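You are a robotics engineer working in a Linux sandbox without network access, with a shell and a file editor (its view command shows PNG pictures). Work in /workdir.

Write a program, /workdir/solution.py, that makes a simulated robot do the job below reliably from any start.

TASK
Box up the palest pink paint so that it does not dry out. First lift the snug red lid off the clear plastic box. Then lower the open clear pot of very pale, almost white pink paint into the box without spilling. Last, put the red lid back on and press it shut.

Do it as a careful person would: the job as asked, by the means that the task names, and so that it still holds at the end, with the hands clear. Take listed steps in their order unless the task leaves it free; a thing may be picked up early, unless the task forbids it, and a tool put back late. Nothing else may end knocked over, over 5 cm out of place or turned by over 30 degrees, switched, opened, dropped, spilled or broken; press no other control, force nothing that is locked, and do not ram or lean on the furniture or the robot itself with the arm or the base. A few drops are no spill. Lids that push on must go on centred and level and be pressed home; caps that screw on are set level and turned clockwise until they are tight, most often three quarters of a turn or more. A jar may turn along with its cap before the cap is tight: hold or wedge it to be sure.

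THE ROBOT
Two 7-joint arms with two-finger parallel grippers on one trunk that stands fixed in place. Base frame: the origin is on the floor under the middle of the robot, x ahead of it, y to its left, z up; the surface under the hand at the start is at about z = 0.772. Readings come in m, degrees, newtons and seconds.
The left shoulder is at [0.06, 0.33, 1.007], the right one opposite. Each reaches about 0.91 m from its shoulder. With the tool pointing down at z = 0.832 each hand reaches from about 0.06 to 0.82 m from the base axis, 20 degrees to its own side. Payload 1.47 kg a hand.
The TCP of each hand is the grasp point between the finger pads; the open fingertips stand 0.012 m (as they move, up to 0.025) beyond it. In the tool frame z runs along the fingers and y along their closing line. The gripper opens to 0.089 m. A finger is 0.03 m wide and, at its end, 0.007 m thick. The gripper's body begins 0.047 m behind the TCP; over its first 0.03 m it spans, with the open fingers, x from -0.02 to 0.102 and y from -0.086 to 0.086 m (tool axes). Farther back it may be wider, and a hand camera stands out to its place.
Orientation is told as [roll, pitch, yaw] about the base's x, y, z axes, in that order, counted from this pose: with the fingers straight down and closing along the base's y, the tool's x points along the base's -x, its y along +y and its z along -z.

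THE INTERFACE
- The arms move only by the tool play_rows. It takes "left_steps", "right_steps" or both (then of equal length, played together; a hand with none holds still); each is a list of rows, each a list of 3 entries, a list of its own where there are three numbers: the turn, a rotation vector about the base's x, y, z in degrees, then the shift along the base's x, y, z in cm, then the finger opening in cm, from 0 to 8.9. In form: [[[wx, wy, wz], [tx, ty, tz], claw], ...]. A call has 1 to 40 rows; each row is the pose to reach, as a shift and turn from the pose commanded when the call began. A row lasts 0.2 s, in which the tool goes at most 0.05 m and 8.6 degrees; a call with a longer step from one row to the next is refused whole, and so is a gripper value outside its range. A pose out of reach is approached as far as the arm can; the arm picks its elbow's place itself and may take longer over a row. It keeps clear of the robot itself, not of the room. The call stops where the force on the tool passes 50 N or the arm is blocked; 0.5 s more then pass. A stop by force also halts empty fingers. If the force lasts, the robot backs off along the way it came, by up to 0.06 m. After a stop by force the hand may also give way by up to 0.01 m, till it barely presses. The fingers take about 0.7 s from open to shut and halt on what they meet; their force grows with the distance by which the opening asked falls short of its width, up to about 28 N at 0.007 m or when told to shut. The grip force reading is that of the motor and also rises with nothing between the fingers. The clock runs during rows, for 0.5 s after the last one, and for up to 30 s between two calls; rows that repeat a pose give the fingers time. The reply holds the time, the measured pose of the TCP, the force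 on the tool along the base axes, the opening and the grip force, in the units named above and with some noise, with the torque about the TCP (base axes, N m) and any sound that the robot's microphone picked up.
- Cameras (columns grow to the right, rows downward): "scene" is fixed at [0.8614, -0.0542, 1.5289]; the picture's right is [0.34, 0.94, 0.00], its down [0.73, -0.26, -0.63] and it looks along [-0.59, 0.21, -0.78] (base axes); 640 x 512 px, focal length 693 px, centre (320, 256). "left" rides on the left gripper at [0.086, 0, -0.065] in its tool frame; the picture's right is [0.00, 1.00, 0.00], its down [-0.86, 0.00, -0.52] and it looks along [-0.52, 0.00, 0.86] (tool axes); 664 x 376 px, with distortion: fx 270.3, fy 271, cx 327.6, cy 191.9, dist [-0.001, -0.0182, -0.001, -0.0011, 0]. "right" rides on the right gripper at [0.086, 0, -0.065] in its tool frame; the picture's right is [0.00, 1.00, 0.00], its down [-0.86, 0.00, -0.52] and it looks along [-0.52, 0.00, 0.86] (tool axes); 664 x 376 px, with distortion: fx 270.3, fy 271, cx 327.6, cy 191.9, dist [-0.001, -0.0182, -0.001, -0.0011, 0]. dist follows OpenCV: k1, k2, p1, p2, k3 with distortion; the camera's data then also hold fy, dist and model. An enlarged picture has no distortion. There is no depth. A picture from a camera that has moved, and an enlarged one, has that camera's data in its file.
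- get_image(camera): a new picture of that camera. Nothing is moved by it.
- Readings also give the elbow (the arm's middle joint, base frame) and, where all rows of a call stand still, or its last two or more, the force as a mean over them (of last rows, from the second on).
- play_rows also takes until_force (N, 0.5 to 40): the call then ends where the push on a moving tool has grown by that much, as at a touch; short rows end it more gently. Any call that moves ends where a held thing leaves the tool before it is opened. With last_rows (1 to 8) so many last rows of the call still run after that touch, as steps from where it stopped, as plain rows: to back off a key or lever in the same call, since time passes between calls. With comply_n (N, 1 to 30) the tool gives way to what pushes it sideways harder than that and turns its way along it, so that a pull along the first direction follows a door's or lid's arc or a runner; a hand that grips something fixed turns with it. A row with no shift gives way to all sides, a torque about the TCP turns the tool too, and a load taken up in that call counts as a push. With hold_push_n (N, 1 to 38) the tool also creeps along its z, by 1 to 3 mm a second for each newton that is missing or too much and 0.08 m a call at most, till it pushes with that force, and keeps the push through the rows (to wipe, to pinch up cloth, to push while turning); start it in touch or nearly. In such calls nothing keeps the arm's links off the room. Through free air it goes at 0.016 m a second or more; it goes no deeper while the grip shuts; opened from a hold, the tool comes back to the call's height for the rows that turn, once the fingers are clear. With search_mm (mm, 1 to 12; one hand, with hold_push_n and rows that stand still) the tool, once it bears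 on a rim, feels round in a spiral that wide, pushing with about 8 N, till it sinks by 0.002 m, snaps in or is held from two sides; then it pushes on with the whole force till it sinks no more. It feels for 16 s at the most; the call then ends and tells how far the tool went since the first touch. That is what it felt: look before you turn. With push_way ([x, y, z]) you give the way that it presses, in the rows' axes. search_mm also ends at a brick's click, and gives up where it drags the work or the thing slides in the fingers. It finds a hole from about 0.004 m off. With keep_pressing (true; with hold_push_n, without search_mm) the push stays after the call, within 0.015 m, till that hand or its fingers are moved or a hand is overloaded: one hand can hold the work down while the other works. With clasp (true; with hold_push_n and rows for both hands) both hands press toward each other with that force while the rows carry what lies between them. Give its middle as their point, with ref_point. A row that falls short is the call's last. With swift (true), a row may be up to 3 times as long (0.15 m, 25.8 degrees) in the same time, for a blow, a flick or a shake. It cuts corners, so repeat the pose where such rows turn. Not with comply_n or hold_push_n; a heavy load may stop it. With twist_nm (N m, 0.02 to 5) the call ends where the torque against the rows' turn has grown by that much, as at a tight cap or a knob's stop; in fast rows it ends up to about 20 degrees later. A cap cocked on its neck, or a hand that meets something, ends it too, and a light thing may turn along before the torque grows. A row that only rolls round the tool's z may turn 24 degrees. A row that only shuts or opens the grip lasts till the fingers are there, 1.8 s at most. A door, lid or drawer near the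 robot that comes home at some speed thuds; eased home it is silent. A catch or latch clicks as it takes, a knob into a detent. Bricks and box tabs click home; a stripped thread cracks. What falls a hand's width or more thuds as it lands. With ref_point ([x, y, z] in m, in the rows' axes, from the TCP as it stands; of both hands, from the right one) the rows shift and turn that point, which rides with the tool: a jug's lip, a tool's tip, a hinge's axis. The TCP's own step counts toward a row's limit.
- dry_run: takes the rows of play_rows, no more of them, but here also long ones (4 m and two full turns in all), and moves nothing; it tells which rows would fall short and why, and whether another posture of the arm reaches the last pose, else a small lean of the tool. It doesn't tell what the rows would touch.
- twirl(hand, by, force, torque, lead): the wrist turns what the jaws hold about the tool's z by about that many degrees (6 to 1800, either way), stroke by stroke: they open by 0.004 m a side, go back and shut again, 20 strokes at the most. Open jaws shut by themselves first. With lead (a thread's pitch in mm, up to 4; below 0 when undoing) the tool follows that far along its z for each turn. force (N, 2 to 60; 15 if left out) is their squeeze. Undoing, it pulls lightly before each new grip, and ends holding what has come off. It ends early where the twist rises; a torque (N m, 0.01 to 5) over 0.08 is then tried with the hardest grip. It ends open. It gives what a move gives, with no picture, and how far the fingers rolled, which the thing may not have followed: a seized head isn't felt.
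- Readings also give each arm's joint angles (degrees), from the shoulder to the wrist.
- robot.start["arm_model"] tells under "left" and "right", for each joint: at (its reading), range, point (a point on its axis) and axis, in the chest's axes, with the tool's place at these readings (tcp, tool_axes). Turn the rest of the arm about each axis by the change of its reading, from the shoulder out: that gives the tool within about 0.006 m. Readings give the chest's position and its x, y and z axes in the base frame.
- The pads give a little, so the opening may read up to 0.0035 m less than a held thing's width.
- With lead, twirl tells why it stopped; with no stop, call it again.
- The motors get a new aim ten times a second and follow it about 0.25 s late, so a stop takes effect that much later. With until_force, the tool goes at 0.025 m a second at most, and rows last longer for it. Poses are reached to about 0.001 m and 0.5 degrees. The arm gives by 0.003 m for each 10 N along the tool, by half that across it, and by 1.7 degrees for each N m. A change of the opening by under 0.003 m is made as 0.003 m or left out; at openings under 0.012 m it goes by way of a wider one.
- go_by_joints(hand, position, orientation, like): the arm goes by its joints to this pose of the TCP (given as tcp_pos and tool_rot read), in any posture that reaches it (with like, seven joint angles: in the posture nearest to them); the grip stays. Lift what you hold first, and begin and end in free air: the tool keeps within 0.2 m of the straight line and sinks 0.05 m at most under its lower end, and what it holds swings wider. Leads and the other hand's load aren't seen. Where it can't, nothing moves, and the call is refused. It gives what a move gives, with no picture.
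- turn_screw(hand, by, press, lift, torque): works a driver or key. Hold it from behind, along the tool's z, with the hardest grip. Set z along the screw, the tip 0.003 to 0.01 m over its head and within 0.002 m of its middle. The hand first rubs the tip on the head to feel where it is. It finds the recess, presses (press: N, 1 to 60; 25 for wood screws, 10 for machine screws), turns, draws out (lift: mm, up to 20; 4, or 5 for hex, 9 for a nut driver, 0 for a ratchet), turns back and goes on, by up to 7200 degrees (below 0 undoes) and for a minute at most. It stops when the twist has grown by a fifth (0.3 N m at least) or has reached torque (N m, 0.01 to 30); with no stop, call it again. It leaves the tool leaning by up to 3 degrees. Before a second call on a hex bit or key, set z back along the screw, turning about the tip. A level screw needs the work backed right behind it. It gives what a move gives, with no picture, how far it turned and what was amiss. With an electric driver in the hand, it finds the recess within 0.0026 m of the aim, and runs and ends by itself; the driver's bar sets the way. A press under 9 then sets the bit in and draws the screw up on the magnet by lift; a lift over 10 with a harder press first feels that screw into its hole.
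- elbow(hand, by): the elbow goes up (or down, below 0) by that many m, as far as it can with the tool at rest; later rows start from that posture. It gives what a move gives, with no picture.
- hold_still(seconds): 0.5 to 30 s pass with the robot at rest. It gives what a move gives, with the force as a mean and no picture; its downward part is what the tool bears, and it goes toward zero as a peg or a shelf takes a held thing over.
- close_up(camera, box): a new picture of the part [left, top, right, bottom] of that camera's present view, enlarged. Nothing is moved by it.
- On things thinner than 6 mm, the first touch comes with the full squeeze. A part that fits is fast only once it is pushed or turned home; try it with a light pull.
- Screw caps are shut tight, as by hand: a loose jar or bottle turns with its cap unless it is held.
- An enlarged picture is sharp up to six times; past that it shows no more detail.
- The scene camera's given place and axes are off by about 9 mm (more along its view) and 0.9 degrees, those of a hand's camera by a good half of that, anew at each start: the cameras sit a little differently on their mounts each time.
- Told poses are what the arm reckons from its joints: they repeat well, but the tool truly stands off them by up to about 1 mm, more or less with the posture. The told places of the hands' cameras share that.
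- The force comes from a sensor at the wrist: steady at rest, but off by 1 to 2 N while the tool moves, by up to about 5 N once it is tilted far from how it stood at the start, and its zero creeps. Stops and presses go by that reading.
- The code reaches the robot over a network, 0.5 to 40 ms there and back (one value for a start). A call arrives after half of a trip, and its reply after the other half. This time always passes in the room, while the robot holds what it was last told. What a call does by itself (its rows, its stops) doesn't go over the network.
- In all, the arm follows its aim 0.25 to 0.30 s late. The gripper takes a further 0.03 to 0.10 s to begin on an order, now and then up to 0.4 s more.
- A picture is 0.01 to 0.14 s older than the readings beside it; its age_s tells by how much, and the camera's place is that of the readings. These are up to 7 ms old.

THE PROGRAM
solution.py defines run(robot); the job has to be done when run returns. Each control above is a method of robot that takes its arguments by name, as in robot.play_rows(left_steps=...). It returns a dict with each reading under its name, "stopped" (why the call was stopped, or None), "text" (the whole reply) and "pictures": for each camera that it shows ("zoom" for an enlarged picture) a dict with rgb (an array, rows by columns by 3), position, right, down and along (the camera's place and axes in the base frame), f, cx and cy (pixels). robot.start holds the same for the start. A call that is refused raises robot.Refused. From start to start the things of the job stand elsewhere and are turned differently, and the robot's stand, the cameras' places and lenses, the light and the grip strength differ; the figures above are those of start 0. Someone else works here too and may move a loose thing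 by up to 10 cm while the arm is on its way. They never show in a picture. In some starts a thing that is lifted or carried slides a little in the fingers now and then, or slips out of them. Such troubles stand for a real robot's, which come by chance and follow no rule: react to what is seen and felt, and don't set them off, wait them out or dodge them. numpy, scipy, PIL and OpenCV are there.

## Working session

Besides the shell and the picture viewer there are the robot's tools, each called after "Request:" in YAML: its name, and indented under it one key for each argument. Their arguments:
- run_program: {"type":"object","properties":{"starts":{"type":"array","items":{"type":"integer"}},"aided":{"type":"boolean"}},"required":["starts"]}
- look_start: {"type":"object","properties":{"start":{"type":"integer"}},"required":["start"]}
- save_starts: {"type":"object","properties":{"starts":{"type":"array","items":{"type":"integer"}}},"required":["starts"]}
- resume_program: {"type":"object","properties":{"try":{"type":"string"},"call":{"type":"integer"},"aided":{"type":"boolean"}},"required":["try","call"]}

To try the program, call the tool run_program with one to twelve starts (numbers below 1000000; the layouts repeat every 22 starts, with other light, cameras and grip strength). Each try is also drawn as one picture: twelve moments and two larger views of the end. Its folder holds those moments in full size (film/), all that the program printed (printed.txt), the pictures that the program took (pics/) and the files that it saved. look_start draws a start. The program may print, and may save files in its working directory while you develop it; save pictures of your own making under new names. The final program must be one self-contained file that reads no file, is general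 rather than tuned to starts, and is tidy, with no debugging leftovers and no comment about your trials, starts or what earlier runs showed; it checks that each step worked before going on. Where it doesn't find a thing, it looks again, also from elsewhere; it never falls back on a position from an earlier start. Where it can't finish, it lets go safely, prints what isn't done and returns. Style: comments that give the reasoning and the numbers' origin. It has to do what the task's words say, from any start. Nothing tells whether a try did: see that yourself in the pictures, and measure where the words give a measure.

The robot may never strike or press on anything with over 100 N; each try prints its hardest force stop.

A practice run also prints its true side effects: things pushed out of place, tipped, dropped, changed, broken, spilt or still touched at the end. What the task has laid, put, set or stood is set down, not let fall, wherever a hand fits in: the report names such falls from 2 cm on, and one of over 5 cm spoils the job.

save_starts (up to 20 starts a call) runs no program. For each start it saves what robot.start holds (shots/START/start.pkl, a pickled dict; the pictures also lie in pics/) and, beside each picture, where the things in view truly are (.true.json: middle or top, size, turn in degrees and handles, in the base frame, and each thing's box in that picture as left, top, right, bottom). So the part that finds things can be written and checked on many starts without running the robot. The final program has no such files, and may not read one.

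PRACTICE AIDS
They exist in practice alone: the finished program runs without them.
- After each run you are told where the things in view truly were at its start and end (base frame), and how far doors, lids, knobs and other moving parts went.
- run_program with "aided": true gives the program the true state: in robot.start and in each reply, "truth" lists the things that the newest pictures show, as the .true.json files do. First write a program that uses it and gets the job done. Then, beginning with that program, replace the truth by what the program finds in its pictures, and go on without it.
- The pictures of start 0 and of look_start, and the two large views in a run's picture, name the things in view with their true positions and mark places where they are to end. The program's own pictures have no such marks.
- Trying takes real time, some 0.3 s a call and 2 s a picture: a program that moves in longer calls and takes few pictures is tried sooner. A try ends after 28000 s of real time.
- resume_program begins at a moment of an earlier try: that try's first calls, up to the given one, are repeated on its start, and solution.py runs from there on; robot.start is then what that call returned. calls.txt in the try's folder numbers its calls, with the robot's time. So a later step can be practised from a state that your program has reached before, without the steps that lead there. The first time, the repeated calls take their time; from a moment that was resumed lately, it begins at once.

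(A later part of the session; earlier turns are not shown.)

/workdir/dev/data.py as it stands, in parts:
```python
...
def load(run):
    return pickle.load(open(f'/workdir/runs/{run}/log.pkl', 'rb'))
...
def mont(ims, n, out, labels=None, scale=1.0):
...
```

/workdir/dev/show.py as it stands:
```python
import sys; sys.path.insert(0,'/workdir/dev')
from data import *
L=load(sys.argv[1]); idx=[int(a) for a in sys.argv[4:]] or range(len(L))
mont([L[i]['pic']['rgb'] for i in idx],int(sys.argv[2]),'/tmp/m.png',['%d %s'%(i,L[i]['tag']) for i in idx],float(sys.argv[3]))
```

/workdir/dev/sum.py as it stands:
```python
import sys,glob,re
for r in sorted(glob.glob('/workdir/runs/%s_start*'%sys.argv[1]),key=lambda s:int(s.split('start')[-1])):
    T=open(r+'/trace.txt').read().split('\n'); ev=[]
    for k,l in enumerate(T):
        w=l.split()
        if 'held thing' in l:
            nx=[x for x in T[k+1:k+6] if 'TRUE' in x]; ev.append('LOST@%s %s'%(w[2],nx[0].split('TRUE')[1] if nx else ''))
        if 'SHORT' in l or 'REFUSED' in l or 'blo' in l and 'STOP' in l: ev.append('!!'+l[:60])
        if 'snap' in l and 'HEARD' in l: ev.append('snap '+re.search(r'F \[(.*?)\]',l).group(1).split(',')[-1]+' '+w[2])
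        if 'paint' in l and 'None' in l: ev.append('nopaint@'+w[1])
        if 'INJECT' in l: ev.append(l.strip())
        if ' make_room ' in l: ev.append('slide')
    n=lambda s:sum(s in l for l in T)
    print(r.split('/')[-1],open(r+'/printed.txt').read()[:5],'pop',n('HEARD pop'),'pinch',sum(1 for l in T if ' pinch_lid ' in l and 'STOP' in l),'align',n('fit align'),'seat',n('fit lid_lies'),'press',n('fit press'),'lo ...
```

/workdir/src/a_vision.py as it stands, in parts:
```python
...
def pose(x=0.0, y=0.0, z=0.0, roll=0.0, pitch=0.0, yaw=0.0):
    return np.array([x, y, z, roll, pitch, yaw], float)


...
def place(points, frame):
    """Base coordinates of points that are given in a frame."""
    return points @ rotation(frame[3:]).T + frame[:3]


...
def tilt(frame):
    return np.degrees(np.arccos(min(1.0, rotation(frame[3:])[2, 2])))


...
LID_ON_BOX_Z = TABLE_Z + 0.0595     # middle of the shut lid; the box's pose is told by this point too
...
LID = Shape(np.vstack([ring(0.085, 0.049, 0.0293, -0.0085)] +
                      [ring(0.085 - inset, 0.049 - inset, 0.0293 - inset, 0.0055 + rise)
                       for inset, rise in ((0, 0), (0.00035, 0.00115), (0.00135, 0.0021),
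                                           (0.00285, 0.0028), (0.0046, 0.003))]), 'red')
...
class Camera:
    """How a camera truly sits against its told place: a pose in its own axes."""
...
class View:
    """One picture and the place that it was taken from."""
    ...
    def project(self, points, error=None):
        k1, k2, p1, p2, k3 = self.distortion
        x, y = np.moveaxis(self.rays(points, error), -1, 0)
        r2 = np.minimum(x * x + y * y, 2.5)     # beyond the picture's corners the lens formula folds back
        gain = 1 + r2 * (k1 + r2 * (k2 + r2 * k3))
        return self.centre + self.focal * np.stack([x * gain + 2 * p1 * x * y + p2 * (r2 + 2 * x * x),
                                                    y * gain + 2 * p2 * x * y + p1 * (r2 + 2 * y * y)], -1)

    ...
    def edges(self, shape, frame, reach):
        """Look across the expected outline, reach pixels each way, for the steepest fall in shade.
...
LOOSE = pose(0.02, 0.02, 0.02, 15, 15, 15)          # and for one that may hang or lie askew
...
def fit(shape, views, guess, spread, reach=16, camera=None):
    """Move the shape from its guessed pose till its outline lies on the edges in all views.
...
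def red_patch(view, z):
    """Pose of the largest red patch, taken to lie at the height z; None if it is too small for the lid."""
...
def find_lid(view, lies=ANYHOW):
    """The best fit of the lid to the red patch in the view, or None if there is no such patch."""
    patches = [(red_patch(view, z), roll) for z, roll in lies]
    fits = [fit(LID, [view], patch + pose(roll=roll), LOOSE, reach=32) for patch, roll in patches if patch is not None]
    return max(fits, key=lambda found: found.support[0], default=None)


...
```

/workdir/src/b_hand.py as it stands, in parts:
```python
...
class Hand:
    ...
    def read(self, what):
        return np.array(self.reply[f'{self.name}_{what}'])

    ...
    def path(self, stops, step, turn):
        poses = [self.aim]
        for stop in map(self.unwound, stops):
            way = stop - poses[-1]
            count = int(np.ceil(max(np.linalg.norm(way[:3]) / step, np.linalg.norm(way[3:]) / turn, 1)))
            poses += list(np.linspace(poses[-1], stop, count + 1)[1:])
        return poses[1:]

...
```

Request:
run_program:
  starts: [72,73,74,75,76,77,78,79,80,81]
  aided: true

```text
start 72: the program ran to its end; ended at 227 s after 194 calls; force stops 0; side effects: none; picture: runs/034_start72/film.png
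truly, at the start (base frame, m): odds box middle [0.48, -0.05, 0.802], turned 0.0 degrees; pot of pale pink paint middle [0.558, 0.06, 0.799], turned 139.0 degrees; lid middle [0.48, -0.05, 0.831], turned 0.0 degrees; rinse jar middle [0.71, -0.345, 0.822], turned -90.0 degrees
truly, at the end (base frame, m): odds box middle [0.48, -0.048, 0.802], turned -1.0 degrees; lid middle [0.48, -0.048, 0.831], turned -1.0 degrees; finished canvas middle [0.52, 0.38, 0.756], turned -99.0 degrees; pot of cobalt paint middle [0.681, 0.386, 0.775], turned -131.0 degrees; pot of cobalt paint middle [0.763, 0.387, 0.775], turned -109.0 degrees; pot of cobalt paint middle [0.767, 0.301, 0.775], turned -141.0 degrees; pot of violet paint middle [0.727, -0.095, 0.799], turned -143.0 degrees; cup of sky blue paint middle [0.749, 0.483, 0.775], turned -126.0 degrees; pot of violet paint middle [0.721, 0.069, 0.799], turned -139.0 degrees; sheet of paper middle [0.5, 0.64, 0.748], its own corners [[0.421, 0.741, 0.748], [0.432, 0.531, 0.749], [0.58, 0.539, 0.748], [0.569, 0.749, 0.748]], 100% lying open; pot of violet paint middle [0.781, 0.012, 0.855], turned -121.0 degrees; cup of sky blue paint middle [0.808, 0.568, 0.831], turned -121.0 degrees; pot lid middle [0.781, 0.011, 0.822], turned -125.0 degrees; cup of sky blue paint middle [0.824, 0.472, 0.775], turned -124.0 degrees; pot of violet paint middle [0.781, 0.011, 0.799], turned -125.0 degrees; cup lid middle [0.808, 0.568, 0.801], turned 49.0 degrees
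Done: the pot is in the box and the lid is shut.
t 227.5

start 73: the program ran to its end; ended at 246 s after 211 calls; force stops 0; side effects: none; picture: runs/034_start73/film.png
truly, at the start (base frame, m): odds box middle [0.48, 0.0, 0.802], turned 0.0 degrees; pot of pale pink paint middle [0.573, 0.203, 0.799], turned -14.0 degrees; lid middle [0.48, 0.0, 0.831], turned 0.0 degrees; pot of violet paint middle [0.727, -0.045, 0.799], turned -143.0 degrees; rinse jar middle [0.71, -0.295, 0.822], turned -90.0 degrees; pot of violet paint middle [0.781, 0.062, 0.855], turned -121.0 degrees; pot lid middle [0.781, 0.061, 0.822], turned -125.0 degrees; pot of violet paint middle [0.721, 0.119, 0.799], turned -139.0 degrees; pot of purple paint middle [0.803, -0.042, 0.799], turned -141.0 degrees; pot of violet paint middle [0.808, -0.133, 0.799], turned 28.0 degrees
truly, at the end (base frame, m): odds box middle [0.48, -0.001, 0.802], turned 0.0 degrees; lid middle [0.48, -0.001, 0.831], turned 0.0 degrees; finished canvas middle [0.52, 0.43, 0.756], turned -99.0 degrees; pot of cobalt paint middle [0.681, 0.436, 0.775], turned -131.0 degrees; pot of cobalt paint middle [0.767, 0.351, 0.775], turned -141.0 degrees; pot of violet paint middle [0.727, -0.045, 0.799], turned -143.0 degrees; pot of cobalt paint middle [0.763, 0.437, 0.775], turned -109.0 degrees; pot of violet paint middle [0.721, 0.119, 0.799], turned -139.0 degrees; cup of sky blue paint middle [0.749, 0.533, 0.775], turned -126.0 degrees; pot of violet paint middle [0.781, 0.062, 0.855], turned -121.0 degrees; pot lid middle [0.781, 0.061, 0.822], turned -125.0 degrees; pot of violet paint middle [0.781, 0.061, 0.799], turned -125.0 degrees; sheet of paper middle [0.5, 0.69,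 0.748], its own corners [[0.421, 0.791, 0.748], [0.432, 0.581, 0.749], [0.58, 0.589, 0.748], [0.569, 0.799, 0.748]], 100% lying open
Done: the pot is in the box and the lid is shut.
t 246.4

start 74: the program ran to its end; ended at 253 s after 212 calls; force stops 0; side effects: none; picture: runs/034_start74/film.png
truly, at the start (base frame, m): odds box middle [0.48, 0.0, 0.802], turned 0.0 degrees; pot of pale pink paint middle [0.573, 0.15, 0.799], turned -51.0 degrees; lid middle [0.48, 0.0, 0.831], turned 0.0 degrees; rinse jar middle [0.71, -0.295, 0.822], turned -90.0 degrees; pot of violet paint middle [0.727, -0.045, 0.799], turned -143.0 degrees; pot of violet paint middle [0.781, 0.062, 0.855], turned -121.0 degrees
truly, at the end (base frame, m): odds box middle [0.48, 0.0, 0.802], turned 0.0 degrees; lid middle [0.48, 0.0, 0.831], turned 0.0 degrees; finished canvas middle [0.52, 0.43, 0.756], turned -99.0 degrees; pot of cobalt paint middle [0.681, 0.436, 0.775], turned -131.0 degrees; pot of cobalt paint middle [0.767, 0.351, 0.775], turned -141.0 degrees; pot of violet paint middle [0.727, -0.045, 0.799], turned -143.0 degrees; pot of cobalt paint middle [0.763, 0.437, 0.775], turned -109.0 degrees; pot of violet paint middle [0.721, 0.119, 0.799], turned -139.0 degrees; cup of sky blue paint middle [0.749, 0.533, 0.775], turned -126.0 degrees; pot of violet paint middle [0.781, 0.062, 0.855], turned -121.0 degrees; pot lid middle [0.781, 0.061, 0.822], turned -125.0 degrees; pot of violet paint middle [0.781, 0.061, 0.799], turned -125.0 degrees; sheet of paper middle [0.5, 0.69, 0.748], its own corners [[0.421, 0.791, 0.748], [0.432, 0.581, 0.749], [0.58, 0.589, 0.748], [0.569, 0.799, 0.748]], 100% lying open
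Done: the pot is in the box and the lid is shut.
t 252.8

start 75: the program ran to its end; ended at 248 s after 206 calls; force stops 0; side effects: none; picture: runs/034_start75/film.png
truly, at the start (base frame, m): odds box middle [0.48, 0.0, 0.802], turned 0.0 degrees; pot of pale pink paint middle [0.521, 0.14, 0.799], turned 106.0 degrees; lid middle [0.48, 0.0, 0.831], turned 0.0 degrees
truly, at the end (base frame, m): odds box middle [0.481, 0.001, 0.802], turned 0.0 degrees; pot of pale pink paint middle [0.493, 0.0, 0.803], turned 105.0 degrees; lid middle [0.481, 0.001, 0.831], turned 0.0 degrees; finished canvas middle [0.52, 0.43, 0.756], turned -99.0 degrees; pot of cobalt paint middle [0.681, 0.436, 0.775], turned -131.0 degrees; pot of cobalt paint middle [0.767, 0.352, 0.775], turned -141.0 degrees; pot of violet paint middle [0.727, -0.045, 0.799], turned -143.0 degrees; pot of cobalt paint middle [0.763, 0.437, 0.775], turned -109.0 degrees; pot of violet paint middle [0.721, 0.119, 0.799], turned -139.0 degrees; cup of sky blue paint middle [0.749, 0.533, 0.775], turned -126.0 degrees; pot of violet paint middle [0.781, 0.062, 0.855], turned -121.0 degrees; pot lid middle [0.781, 0.061, 0.822], turned -125.0 degrees; pot of violet paint middle [0.781, 0.061, 0.799], turned -125.0 degrees; sheet of paper middle [0.5, 0.69, 0.748], its own corners [[0.421, 0.791, 0.748], [0.432, 0.581, 0.749], [0.579, 0.589, 0.748], [0.568, 0.799, 0.748]], 100% lying open
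Done: the pot is in the box and the lid is shut.
t 247.7

start 76: the program ran to its end; ended at 253 s after 241 calls; force stops 0; side effects: none; picture: runs/034_start76/film.png
truly, at the start (base frame, m): odds box middle [0.48, 0.0, 0.802], turned 0.0 degrees; pot of pale pink paint middle [0.584, 0.161, 0.799], turned -112.0 degrees; lid middle [0.48, 0.0, 0.831], turned 0.0 degrees; finished canvas middle [0.52, 0.43, 0.756], turned -99.0 degrees
truly, at the end (base frame, m): odds box middle [0.481, -0.001, 0.802], turned 0.0 degrees; lid middle [0.481, -0.001, 0.831], turned 0.0 degrees; finished canvas middle [0.52, 0.43, 0.756], turned -99.0 degrees; pot of cobalt paint middle [0.681, 0.436, 0.775], turned -131.0 degrees; pot of cobalt paint middle [0.767, 0.352, 0.775], turned -141.0 degrees; pot of violet paint middle [0.727, -0.045, 0.799], turned -143.0 degrees; pot of cobalt paint middle [0.763, 0.437, 0.775], turned -109.0 degrees; pot of violet paint middle [0.721, 0.119, 0.799], turned -139.0 degrees; cup of sky blue paint middle [0.749, 0.533, 0.775], turned -126.0 degrees; pot of violet paint middle [0.781, 0.062, 0.855], turned -121.0 degrees; pot lid middle [0.781, 0.061, 0.822], turned -125.0 degrees; pot of violet paint middle [0.781, 0.061, 0.799], turned -125.0 degrees; sheet of paper middle [0.5, 0.69, 0.748], its own corners [[0.421, 0.791, 0.748], [0.432, 0.581, 0.749], [0.579, 0.589, 0.748], [0.568, 0.799, 0.748]], 100% lying open
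Done: the pot is in the box and the lid is shut.
t 253.2

start 77: the program ran to its end; ended at 219 s after 195 calls; force stops 0; side effects: none; picture: runs/034_start77/film.png
truly, at the start (base frame, m): odds box middle [0.48, 0.0, 0.802], turned 0.0 degrees; pot of pale pink paint middle [0.517, 0.15, 0.799], turned 34.0 degrees; lid middle [0.48, 0.0, 0.831], turned 0.0 degrees
truly, at the end (base frame, m): odds box middle [0.48, 0.0, 0.802], turned 0.0 degrees; lid middle [0.48, 0.0, 0.831], turned 0.0 degrees; finished canvas middle [0.52, 0.43, 0.756], turned -99.0 degrees; pot of cobalt paint middle [0.681, 0.436, 0.775], turned -131.0 degrees; pot of cobalt paint middle [0.767, 0.351, 0.775], turned -141.0 degrees; pot of violet paint middle [0.727, -0.045, 0.799], turned -143.0 degrees; pot of cobalt paint middle [0.763, 0.437, 0.775], turned -109.0 degrees; pot of violet paint middle [0.721, 0.119, 0.799], turned -139.0 degrees; cup of sky blue paint middle [0.749, 0.533, 0.775], turned -126.0 degrees; pot of violet paint middle [0.781, 0.062, 0.855], turned -121.0 degrees; pot lid middle [0.781, 0.061, 0.822], turned -125.0 degrees; pot of violet paint middle [0.781, 0.061, 0.799], turned -125.0 degrees; sheet of paper middle [0.5, 0.69, 0.748], its own corners [[0.421, 0.791, 0.748], [0.432, 0.581, 0.749], [0.58, 0.589, 0.748], [0.569, 0.799, 0.748]], 100% lying open
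Done: the pot is in the box and the lid is shut.
t 219.5

start 78: the program ran to its end; ended at 279 s after 250 calls; force stops 0; side effects: none; picture: runs/034_start78/film.png
truly, at the start (base frame, m): odds box middle [0.58, 0.0, 0.802], turned 0.0 degrees; pot of pale pink paint middle [0.713, 0.162, 0.799], turned -23.0 degrees; lid middle [0.58, 0.0, 0.831], turned 0.0 degrees; finished canvas middle [0.62, 0.43, 0.756], turned -99.0 degrees
truly, at the end (base frame, m): odds box middle [0.58, 0.0, 0.802], turned 0.0 degrees; lid middle [0.58, 0.0, 0.831], turned 0.0 degrees; finished canvas middle [0.62, 0.43, 0.756], turned -99.0 degrees; pot of violet paint middle [0.827, -0.045, 0.799], turned -143.0 degrees; pot of violet paint middle [0.821, 0.119, 0.799], turned -139.0 degrees; pot of cobalt paint middle [0.781, 0.436, 0.775], turned -131.0 degrees; pot of violet paint middle [0.881, 0.062, 0.855], turned -121.0 degrees; pot lid middle [0.881, 0.061, 0.822], turned -125.0 degrees; pot of violet paint middle [0.881, 0.061, 0.799], turned -125.0 degrees
Done: the pot is in the box and the lid is shut.
t 278.8

start 79: the program ran to its end; ended at 200 s after 163 calls; force stops 0; side effects: none; picture: runs/034_start79/film.png
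truly, at the start (base frame, m): odds box middle [0.53, -0.05, 0.802], turned 0.0 degrees; pot of pale pink paint middle [0.561, 0.062, 0.799], turned -92.0 degrees; lid middle [0.53, -0.05, 0.831], turned 0.0 degrees
truly, at the end (base frame, m): odds box middle [0.53, -0.048, 0.802], turned -1.0 degrees; pot of pale pink paint middle [0.541, -0.049, 0.803], turned -92.0 degrees; lid middle [0.533, -0.076, 0.836], turned 7.0 degrees; finished canvas middle [0.57, 0.38, 0.756], turned -99.0 degrees; pot of cobalt paint middle [0.731, 0.386, 0.775], turned -131.0 degrees; pot of violet paint middle [0.777, -0.095, 0.799], turned -143.0 degrees; pot of violet paint middle [0.771, 0.069, 0.799], turned -139.0 degrees; sheet of paper middle [0.55, 0.64, 0.748], its own corners [[0.471, 0.741, 0.748], [0.482, 0.531, 0.749], [0.63, 0.539, 0.748], [0.619, 0.749, 0.748]], 100% lying open; pot of cobalt paint middle [0.813, 0.387, 0.775], turned -109.0 degrees; cup of sky blue paint middle [0.799, 0.483, 0.775], turned -126.0 degrees; pot of cobalt paint middle [0.817, 0.301, 0.775], turned -141.0 degrees; pot of violet paint middle [0.831, 0.012, 0.855], turned -121.0 degrees; pot lid middle [0.831, 0.011, 0.822], turned -125.0 degrees; pot of violet paint middle [0.831, 0.011, 0.799], turned -125.0 degrees
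Stopped: the lid is lost from sight. Not done: put the lid on and press it shut.
t 200.5

start 80: the program ran to its end; ended at 255 s after 210 calls; force stops 0; side effects: none; picture: runs/034_start80/film.png
truly, at the start (base frame, m): odds box middle [0.53, 0.05, 0.802], turned 0.0 degrees; pot of pale pink paint middle [0.635, -0.057, 0.799], turned 77.0 degrees; lid middle [0.53, 0.05, 0.831], turned 0.0 degrees
truly, at the end (base frame, m): odds box middle [0.53, 0.05, 0.802], turned 0.0 degrees; lid middle [0.53, 0.05, 0.831], turned 0.0 degrees; rinse jar middle [0.76, -0.245, 0.822], turned -90.0 degrees; pot of violet paint middle [0.777, 0.005, 0.799], turned -143.0 degrees; canvas middle [0.785, -0.4, 0.78], turned -88.0 degrees; pot of violet paint middle [0.771, 0.169, 0.799], turned -139.0 degrees; pot of violet paint middle [0.831, 0.112, 0.855], turned -121.0 degrees; pot lid middle [0.831, 0.111, 0.822], turned -125.0 degrees; pot of violet paint middle [0.831, 0.111, 0.799], turned -125.0 degrees; canvas middle [0.785, -0.58, 0.78], turned -93.0 degrees
Done: the pot is in the box and the lid is shut.
t 255.3

start 81: the program ran to its end; ended at 208 s after 174 calls; force stops 0; side effects: none; picture: runs/034_start81/film.png
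truly, at the start (base frame, m): odds box middle [0.48, 0.0, 0.802], turned 0.0 degrees; pot of pale pink paint middle [0.507, 0.123, 0.799], turned 113.0 degrees; lid middle [0.48, 0.0, 0.831], turned 0.0 degrees
truly, at the end (base frame, m): odds box middle [0.48, -0.001, 0.802], turned 0.0 degrees; lid middle [0.48, -0.001, 0.831], turned 0.0 degrees; finished canvas middle [0.52, 0.43, 0.756], turned -99.0 degrees; pot of cobalt paint middle [0.681, 0.436, 0.775], turned -131.0 degrees; pot of cobalt paint middle [0.767, 0.352, 0.775], turned -141.0 degrees; pot of violet paint middle [0.727, -0.045, 0.799], turned -143.0 degrees; pot of cobalt paint middle [0.763, 0.437, 0.775], turned -109.0 degrees; pot of violet paint middle [0.721, 0.119, 0.799], turned -139.0 degrees; cup of sky blue paint middle [0.749, 0.533, 0.775], turned -126.0 degrees; pot of violet paint middle [0.781, 0.062, 0.855], turned -121.0 degrees; pot lid middle [0.781, 0.061, 0.822], turned -125.0 degrees; pot of violet paint middle [0.781, 0.061, 0.799], turned -125.0 degrees; sheet of paper middle [0.5, 0.69, 0.748], its own corners [[0.421, 0.791, 0.748], [0.432, 0.581, 0.749], [0.579, 0.589, 0.748], [0.568, 0.799, 0.748]], 100% lying open
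Done: the pot is in the box and the lid is shut.
t 208.0
```

```bash
cd /workdir; python3 dev/sum.py 034; tail -40 runs/034_start79/trace.txt | cut -c1-190
```

```text
034_start72 Done: pop 1 pinch 5 align 3 seat 3 press 1 locate 10 ['INJECT A off 0.103 [0.491, -0.152, 0.785] 3', 'slide', 'INJECT B off 0.050 [0.487, -0.082, 0.813] 46', 'INJECT B off 0.081 [0.495, -0.096, 0.81] 40', 'LOST@pinch_lid  lid [0.496, -0.098, 0.812] yaw 5.0 tilt 36', 'snap  30.1 press_lid']
034_start73 Done: pop 1 pinch 5 align 2 seat 4 press 1 locate 11 ['INJECT A off 0.042 [0.488, -0.063, 0.817] 42', 'INJECT B off 0.047 [0.488, -0.069, 0.812] 45', 'LOST@park_lid  lid [0.494, -0.098, 0.785] yaw 10.0 tilt 3', 'slide', 'INJECT B off 0.113 [0.491, -0.069, 0.785] 3', 'slide', 'LOST@align_lid  lid [0.48, 0.058, 0.837] yaw 0.0 tilt 10', 'snap  32.1 press_lid']
034_start74 Done: pop 1 pinch 5 align 4 seat 3 press 1 locate 11 ['INJECT A off 0.062 [0.49, -0.065, 0.814] 47', 'INJECT B off 0.049 [0.49, -0.064, 0.814] 47', 'INJECT B off 0.061 [0.486, -0.07, 0.812] 44', 'LOST@pinch_lid  lid [0.487, -0.073, 0.816] yaw 3.0 tilt 38', 'snap  21.5 press_lid']
034_start75 Done: pop 1 pinch 7 align 2 seat 3 press 1 locate 11 ['INJECT A off 0.081 [0.489, -0.081, 0.81] 40', 'LOST@pinch_lid  lid [0.489, -0.082, 0.811] yaw 3.0 tilt 38', 'INJECT B off 0.028 [0.483, -0.031, 0.836] 19', 'INJECT B off 0.036 [0.487, -0.037, 0.835] 18', 'LOST@pinch_lid  lid [0.488, -0.04, 0.839] yaw 2.0 tilt 5', 'snap  22.1 press_lid']
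034_start76 Done: pop 1 pinch 8 align 5 seat 4 press 1 locate 12 ['INJECT A off 0.065 [0.488, -0.067, 0.813] 46', 'LOST@park_lid  lid [0.484, -0.099, 0.785] yaw 8.0 tilt 3', 'slide', 'LOST@lay_lid_on  lid [0.49, -0.082, 0.785] yaw 9.0 tilt 3', 'INJECT B off 0.077 [0.49, -0.082, 0.785] 3', 'slide', 'INJECT B off 0.021 [0.477, 0.032, 0.843] 14', 'snap  32.7 press_lid']
034_start77 Done: pop 1 pinch 5 align 5 seat 3 press 1 locate 9 ['INJECT A off 0.024 [0.478, -0.022, 0.843] 13', 'INJECT B off 0.102 [0.52, -0.097, 0.785] 3', 'slide', 'INJECT B off 0.032 [0.486, -0.002, 0.834] 18', 'snap  23.2 press_lid']
034_start78 Done: pop 1 pinch 7 align 7 seat 4 press 1 locate 14 ['nopaint@survey', 'nopaint@search_pot', 'INJECT A off 0.073 [0.589, -0.074, 0.812] 43', 'LOST@park_lid  lid [0.58, -0.167, 0.785] yaw 2.0 tilt 3', 'INJECT B off 0.057 [0.584, -0.07, 0.813] 46', 'LOST@pinch_lid  lid [0.581, -0.161, 0.845] yaw 0.0 tilt 19', 'INJECT B off 0.091 [0.579, -0.083, 0.81] 41', 'LOST@pinch_lid  lid [0.579, -0.083, 0.812] yaw -1.0 tilt 38', 'snap  25.1 press_lid']
034_start79 Stopp pop 1 pinch 7 align 0 seat 2 press 0 locate 15 ['INJECT A off 0.017 [0.539, -0.067, 0.839] 12', 'INJECT B off 0.033 [0.536, -0.105, 0.822] 42', 'LOST@pinch_lid  lid [0.535, -0.113, 0.816] yaw -6.0 tilt 44', 'LOST@pinch_lid  lid [0.535, -0.115, 0.816] yaw -6.0 tilt 39', 'LOST@pinch_lid  lid [0.536, -0.121, 0.825] yaw -6.0 tilt 23', 'INJECT B off 0.021 [0.533, -0.076, 0.837] 13']
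034_start80 Done: pop 1 pinch 4 align 2 seat 3 press 1 locate 12 ['INJECT A off 0.070 [0.532, 0.124, 0.811] 43', 'INJECT B off 0.055 [0.537, 0.115, 0.813] 46', 'LOST@park_lid  lid [0.534, 0.245, 0.786] yaw 7.0 tilt 4', 'INJECT B off 0.062 [0.537, 0.116, 0.813] 46', 'LOST@park_lid  lid [0.544, 0.149, 0.785] yaw -6.0 tilt 3', 'slide', 'snap  28.0 press_lid']
034_start81 Done: pop 1 pinch 5 align 3 seat 3 press 1 locate 8 ['INJECT A off 0.030 [0.483, -0.033, 0.836] 17', 'INJECT B off 0.096 [0.484, -0.153, 0.785] 3', 'INJECT B off 0.099 [0.482, -0.108, 0.785] 3', 'slide', 'snap  31.4 press_lid']
127 165.1 drop_grip l [526.6 -142.3 848.1 -0.1 3.3 178.6] F [0.0, -0.6, -0.3] w 0.022    
128 166.5 locate_lid l [503.2 -184.6 979.8 0.0 15.1 -179.7] F [0.4, -0.2, 0.4] w 0.022    
      find_lid locate_lid 31 ('[525.7 -185.6 787.0 2.4 -4.7 -1.7]', 1.0, '[0.2 0.1 0.6 1.2 0.6 0.2]')
131 168.2 pinch_lid l [524.6 -143.3 869.5 -2.3 4.6 178.2] F [0.5, -0.3, 0.5] w 0.0251    
      fit lid_still_there 32 LID [525.6 -186.7 784.8 -0.1 -3.3 -2.1] vs guess [-0.3 -1.2 -2.1 -2.6 1.4 -0.5] [0.89] 
133 169.3 pinch_lid l [525.3 -143.4 824.2 0.3 3.2 177.8] F [-0.3, -0.7, 0.3] w 0.0251    
134 171.3 pinch_lid l [525.4 -143.5 815.2 0.3 3.2 177.8] F [0.5, -0.2, 0.1] w 0.0251 STOP stopped in row 7 (left hand): the force on th   
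135 172.5 pinch_lid l [525.4 -143.5 815.3 0.3 3.2 177.8] F [0.2, -0.6, 0.1] w 0.0201    
        TRUE lid [0.526, -0.183, 0.785] yaw -2.0 tilt 3
136 173.5 pinch_lid l [525.4 -143.5 815.4 0.3 3.2 177.8] F [0.4, -0.4, -0.1] w 0.017    
137 174.7 pinch_lid l [525.4 -143.5 815.5 0.3 3.2 177.8] F [0.3, -0.4, 0.1] w 0.0121    
        TRUE lid [0.525, -0.186, 0.785] yaw -2.0 tilt 4
138 175.7 pinch_lid l [525.3 -143.5 815.5 0.3 3.2 177.8] F [0.1, -0.3, -0.1] w 0.0121    
139 176.7 pinch_lid l [525.3 -143.5 815.4 0.3 3.2 177.8] F [0.3, -0.4, -0.1] w 0.0121    
140 178.8 lay_lid_on l [533.5 -27.9 886.2 0.4 -0.2 -177.5] F [-0.3, -1.0, -0.4] w 0.0121    
        TRUE lid [0.535, -0.071, 0.856] yaw 3.0 tilt 0
141 180.1 lay_lid_on l [534.0 -27.7 886.5 0.4 -0.2 -177.3] F [-0.3, -0.2, -0.1] w 0.04    
        TRUE lid [0.533, -0.076, 0.837] yaw 7.0 tilt 13
142 180.8 lay_lid_on l [534.2 -28.1 895.5 0.4 -0.3 -177.3] F [0.0, -0.4, -0.3] w 0.04    
143 182.2 lay_lid_on l [534.0 -28.3 896.8 0.4 -0.2 -177.3] F [-0.1, -0.4, -0.4] w 0.0    
   INJECT B off 0.021 [0.533, -0.076, 0.837] 13
144 183.4 drop_grip l [534.0 -28.3 896.7 0.4 -0.2 -177.3] F [0.0, -0.6, -0.5] w 0.022    
145 184.6 drop_grip l [534.0 -27.9 926.6 0.4 -0.2 -177.3] F [-0.1, -0.3, 0.0] w 0.022    
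      fit lid_lies_in_seat 34 LID [532.8 -50.2 834.8 -8.8 1.2 6.2] vs guess [2.5 0.3 2.8 -8.5 1.1 7.5] [0.29 0.03] 
148 186.4 locate_lid l [501.5 -185.8 978.5 -0.2 15.1 -179.6] F [0.7, 0.5, 0.3] w 0.022    
      find_lid locate_lid 35 ('[534.3 -80.0 837.3 11.2 0.9 7.0]', 0.99, '[0.3 0.2 0.4 1.0 0.5 0.3]')
150 188.0 locate_lid l [509.7 -78.9 1006.7 0.0 15.0 -179.7] F [0.6, -0.8, 0.3] w 0.022    
      find_lid locate_lid 36 ('[534.0 -78.4 827.9 6.3 -6.0 7.9]', 0.62, '[0.3 0.3 0.7 2.4 0.9 0.3]')
152 189.1 locate_lid l [509.8 -77.9 997.8 -0.1 15.0 -179.8] F [0.8, -0.3, 0.0] w 0.022    
      find_lid locate_lid 37 ('[533.9 -78.4 827.5 7.5 -6.3 8.0]', 0.62, '[0.3 0.3 0.7 2.1 0.8 0.3]')
154 190.1 locate_lid l [509.6 -78.1 997.7 -0.1 15.0 -179.8] F [0.8, -0.4, 0.1] w 0.022    
      find_lid locate_lid 38 ('[533.4 -76.5 830.6 -3.5 -3.9 6.6]', 0.66, '[0.3 0.3 1.2 3.3 0.8 0.3]')
156 191.2 locate_lid l [508.4 -76.3 999.4 -0.1 15.0 -179.8] F [0.5, -0.4, -0.3] w 0.022    
      find_lid locate_lid 39 ('[533.4 -77.3 829.0 -4.6 -4.7 7.6]', 0.62, '[0.3 0.2 0.8 1.6 0.7 0.2]')
158 192.2 locate_lid l [508.9 -77.4 998.3 -0.1 15.0 -179.8] F [0.2, -0.5, 0.0] w 0.022    
      find_lid locate_lid 40 ('[534.1 -78.2 828.0 6.0 -5.9 7.8]', 0.62, '[0.3 0.3 0.6 2.4 0.9 0.3]')
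160 196.1 let_go l [500.2 359.9 1050.1 0.1 -0.1 90.0] F [0.0, -0.4, -0.4] w 0.022    [4.6, -7.5, -7.8, 111.3, -1.2, 76.1, -92.9]
161 196.9 let_go r [468.6 -47.8 797.7 0.2 67.7 179.9] F [-2.0, 0.6, -1.4] w 0.0784    
162 198.1 release_box r [468.6 -47.8 797.7 0.1 67.7 179.9] F [-2.3, 0.4, -1.3] w 0.0887    
163 200.5 release_box r [409.0 -47.9 918.5 0.1 67.6 179.9] F [-2.0, 0.5, -1.6] w 0.0887    
```

```bash
cd /workdir && python3 dev/show.py 034_start79 2 1.0 35 36; grep -n -B8 -A9 "pinch_lid.*held thing" runs/034_start79/trace.txt | cut -c1-150 | head -70; cat dev/data.py
```

```text
134-        TRUE lid [0.536, -0.112, 0.816] yaw -6.0 tilt 42
135-      fit lid_still_there 30 LID [536.2 -113.0 814.2 42.0 6.3 -7.3] vs guess [-2.1 -2.3 -2.1 0.8 -0.1 1.3] [0.88] 
136-115 146.2 pinch_lid l [543.6 -82.0 872.9 0.2 -0.2 172.7] F [0.2, -0.5, 0.7] w 0.0319    
137-116 147.8 pinch_lid l [543.1 -81.7 863.7 0.2 -0.3 172.7] F [-0.6, -0.3, 0.2] w 0.0319    
138-        TRUE lid [0.536, -0.112, 0.815] yaw -4.0 tilt 43
139-117 148.8 pinch_lid l [543.1 -81.8 863.8 0.2 -0.3 172.9] F [-0.8, -0.5, 0.5] w 0.0279    
140-118 149.8 pinch_lid l [543.2 -81.9 864.1 0.2 -0.3 172.9] F [-0.5, -1.1, 1.1] w 0.0251    
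141-        TRUE lid [0.537, -0.111, 0.815] yaw -2.0 tilt 44
142:119 152.0 pinch_lid l [543.0 -82.8 865.1 0.7 -0.3 173.5] F [-0.4, -0.6, -0.4] w 0.0276 STOP stopped in row 2 (left hand): the held thing    
143-        TRUE lid [0.535, -0.113, 0.816] yaw -6.0 tilt 44
144:120 153.2 pinch_lid l [543.1 -83.2 866.2 0.7 -0.3 173.0] F [-0.6, -0.8, 1.6] w 0.0192 STOP stopped in row 2 (left hand): the held thing    
145-        TRUE lid [0.535, -0.115, 0.816] yaw -6.0 tilt 39
146:121 154.7 pinch_lid l [543.3 -84.2 868.4 1.0 -0.1 172.9] F [-0.1, -1.1, 2.9] w 0.0143 STOP stopped in row 2 (left hand): the held thing    
147-        TRUE lid [0.536, -0.121, 0.825] yaw -6.0 tilt 23
148-122 155.7 pinch_lid l [543.3 -84.3 868.4 1.0 -0.1 172.9] F [-0.1, -1.0, 2.6] w 0.0143    
149-123 156.6 pinch_lid l [543.3 -84.3 868.4 1.0 -0.1 172.9] F [-0.6, -0.6, 3.2] w 0.0143    
150-124 158.2 park_lid l [526.4 -142.2 884.4 -0.1 3.3 178.6] F [-0.3, -0.4, -0.2] w 0.0143    
151-        TRUE lid [0.525, -0.179, 0.841] yaw -1.0 tilt 24
152-125 162.7 park_lid l [526.5 -142.6 817.7 -0.2 3.3 178.6] F [0.0, 0.3, -0.3] w 0.0121 STOP stopped in row 20 (left hand): the force on t   
153-        TRUE lid [0.525, -0.185, 0.787] yaw -1.0 tilt 4
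154-126 163.9 drop_grip l [526.7 -142.5 817.7 -0.2 3.3 178.6] F [0.1, 0.0, 0.0] w 0.022    
155-127 165.1 drop_grip l [526.6 -142.3 848.1 -0.1 3.3 178.6] F [0.0, -0.6, -0.3] w 0.022    
import pickle, glob, numpy as np, cv2
def load(run):
    return pickle.load(open(f'/workdir/runs/{run}/log.pkl', 'rb'))
RUNS = ['018_start%d' % s for s in (1, 2, 3, 5, 6, 7, 9, 12, 13, 14, 15, 16)] + ['017_start0', '017_start20']
def mont(ims, n, out, labels=None, scale=1.0):
    T = []
    for k, i in enumerate(ims):
        i = np.ascontiguousarray(i[:, :, ::-1]) if i.ndim == 3 else cv2.cvtColor(i, cv2.COLOR_GRAY2BGR)
        if scale != 1: i = cv2.resize(i, None, fx=scale, fy=scale, interpolation=cv2.INTER_AREA if scale < 1 else cv2.INTER_CUBIC)
        if labels: cv2.putText(i, str(labels[k]), (4, 14), 0, .5, (0, 255, 255), 1)
        T.append(i)
    H = max(t.shape[0] for t in T); W = max(t.shape[1] for t in T)
    T = [cv2.copyMakeBorder(t, 0, H - t.shape[0], 0, W - t.shape[1], 0) for t in T]
    while len(T) % n: T.append(np.zeros_like(T[0]))
    cv2.imwrite(out, np.vstack([np.hstack(T[k:k + n]) for k in range(0, len(T), n)]))
```

View /tmp/m.png

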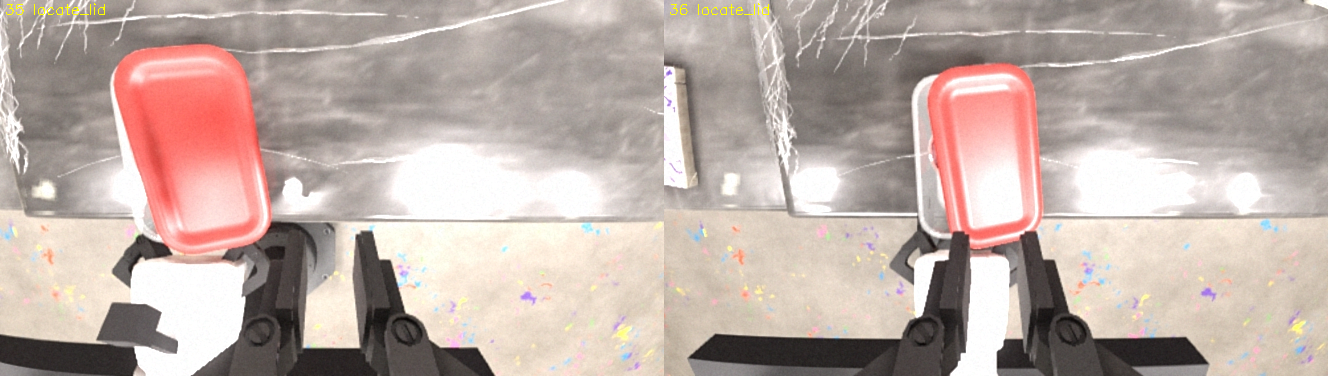

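```bash
cd /workdir && cat > dev/q1.py <<'EOF'
import sys,glob,pickle; sys.path.insert(0,'/workdir/dev')
from data import *
exec(open('/workdir/src/a_vision.py').read())
np.set_printoptions(suppress=True,linewidth=200,precision=1)
D=[]
for r in sorted(glob.glob('/workdir/runs/026_*')+glob.glob('/workdir/runs/034_*')+glob.glob('/workdir/runs/025_*')):
    n=r.split('/')[-1]; L=load(n); S=pickle.load(open(r+'/states.pkl','rb'))
    for i,e in enumerate(L):
        if e['tag']=='locate_lid' and e['cam']!='scene':
            st=S[e['n']-1]
            D.append(dict(run=n,i=i,pic=e['pic'],err=st['hands'][e['cam']][2],prior=st['lid'],box=st['box'],true=e['known']['lid']))
pickle.dump(D,open('/tmp/loc.pkl','wb')); print(len(D))
EOF
python3 dev/q1.py; nproc
cat > dev/q2.py <<'EOF'
import sys,glob,pickle; sys.path.insert(0,'/workdir/dev')
from multiprocessing import Pool
exec(open('/workdir/src/a_vision.py').read())
np.set_printoptions(suppress=True,linewidth=200,precision=1)
D=pickle.load(open('/tmp/loc.pkl','rb'))
def one(d):
    c=Camera(); c.error=d['err']; v=View(d['pic'],c); out=[]
    def e(f):
        if f is None: return (0,99,99)
        return (round(float(f.support[0]),2), round(1000*float(np.linalg.norm(f.pose[:3]-d['true']['centre'])),1), round(float(tilt(f.pose)-d['true']['tilt']),1))
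    f=find_lid(v); out.append(e(f))
    g=fit(LID,[v],d['prior'],LOOSE,reach=32); out.append(e(g))
    out.append(e(fit(LID,[v],f.pose,LOOSE,reach=16)) if f else e(None))
    p=red_patch(v,LID_ON_BOX_Z+0.005)
    for roll in (15,-15): out.append(e(fit(LID,[v],p+pose(roll=roll),LOOSE,reach=32)) if p is not None else e(None))
    return out
if __name__=='__main__':
    with Pool(8) as P: R=P.map(one,D)
    for d,o in zip(D,R):
        if o[0][0]<0.85 or o[0][1]>5 or abs(o[0][2])>5: print(d['run'],d['i'],d['true']['tilt'],o)
EOF
time OMP_NUM_THREADS=1 python3 dev/q2.py
```

```text
264
2
025_start41 20 3 [(1.0, 6.3, 0.7), (1.0, 6.2, 0.7), (1.0, 6.2, 0.7), (1.0, 6.3, 0.7), (1.0, 6.2, 0.7)]
034_start77 32 20 [(0.84, 2.1, -1.3), (0.21, 97.9, -17.2), (0.84, 2.0, -1.1), (0.58, 0.9, 19.2), (0.84, 2.1, -1.5)]
034_start78 33 4 [(0.8, 2.8, 18.2), (0.61, 3.0, 17.2), (0.8, 2.8, 18.1), (0, 99, 99), (0, 99, 99)]
034_start78 55 7 [(0.71, 3.4, 2.3), (0.64, 2.5, 5.3), (0.63, 2.6, 6.7), (0.88, 2.1, -1.6), (0.63, 2.6, 7.1)]
034_start79 15 12 [(0.72, 10.0, -2.5), (0.72, 10.0, -3.1), (0.72, 10.1, -3.0), (0.69, 9.8, -2.9), (0.67, 9.1, -2.6)]
034_start79 22 3 [(0, 99, 99), (1.0, 4.0, 3.3), (0, 99, 99), (0, 99, 99), (0, 99, 99)]
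034_start79 36 13 [(0.62, 9.5, -4.3), (0.61, 8.1, -8.2), (0.61, 8.1, -8.1), (0.59, 8.6, -8.3), (0.61, 7.1, -6.9)]
034_start79 37 13 [(0.62, 9.9, -3.3), (0.61, 7.7, -7.5), (0.61, 7.7, -7.5), (0.61, 8.1, -7.9), (0.59, 7.6, -7.2)]
034_start79 38 13 [(0.66, 6.5, -7.7), (0.66, 6.4, -7.7), (0.66, 6.1, -7.4), (0.64, 6.7, -8.5), (0.65, 5.8, -7.0)]
034_start79 39 13 [(0.62, 8.1, -6.4), (0.61, 9.8, -8.1), (0.61, 9.8, -8.1), (0.62, 10.3, -5.0), (0.61, 8.4, -6.9)]
034_start79 40 13 [(0.62, 9.3, -4.6), (0.61, 7.3, -7.1), (0.6, 7.6, -7.5), (0.6, 7.9, -8.0), (0.61, 7.2, -6.9)]
real	0m58.803s
user	1m50.328s
sys	0m5.027s
```

```bash
cd /workdir && cat > dev/q3.py <<'EOF'
import sys,glob,pickle; sys.path.insert(0,'/workdir/dev')
from data import *
exec(open('/workdir/src/a_vision.py').read())
D=pickle.load(open('/tmp/loc.pkl','rb')); ims=[]
for run,i in (('034_start79',36),('034_start79',15),('034_start78',55),('034_start79',22)):
    d=[d for d in D if d['run']==run and d['i']==i][0]
    c=Camera(); c.error=d['err']; v=View(d['pic'],c)
    f=fit(LID,[v],d['prior'],LOOSE,reach=32)
    im=cv2.resize(d['pic']['rgb'],None,fx=3,fy=3,interpolation=cv2.INTER_CUBIC)
    pts,found,n,_=v.edges(LID,d['prior'],16)
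    for p in found: cv2.circle(im,tuple(int(x) for x in (p+.5)*3),2,(0,0,255),-1)
    pts,found,n,_=v.edges(LID,f.pose,2)
    for p in v.project(place(pts,f.pose)): cv2.circle(im,tuple(int(x) for x in (p+.5)*3),1,(0,255,0),-1)
    m=v.project(f.pose[:3]); x=int(np.clip(m[0]*3-250,0,1400)); y=int(np.clip(m[1]*3-340,0,440))
    ims.append(im[y:y+680,x:x+500])
mont(ims,4,'/tmp/m.png')
EOF
python3 dev/q3.py
```

```text
(no output)
```

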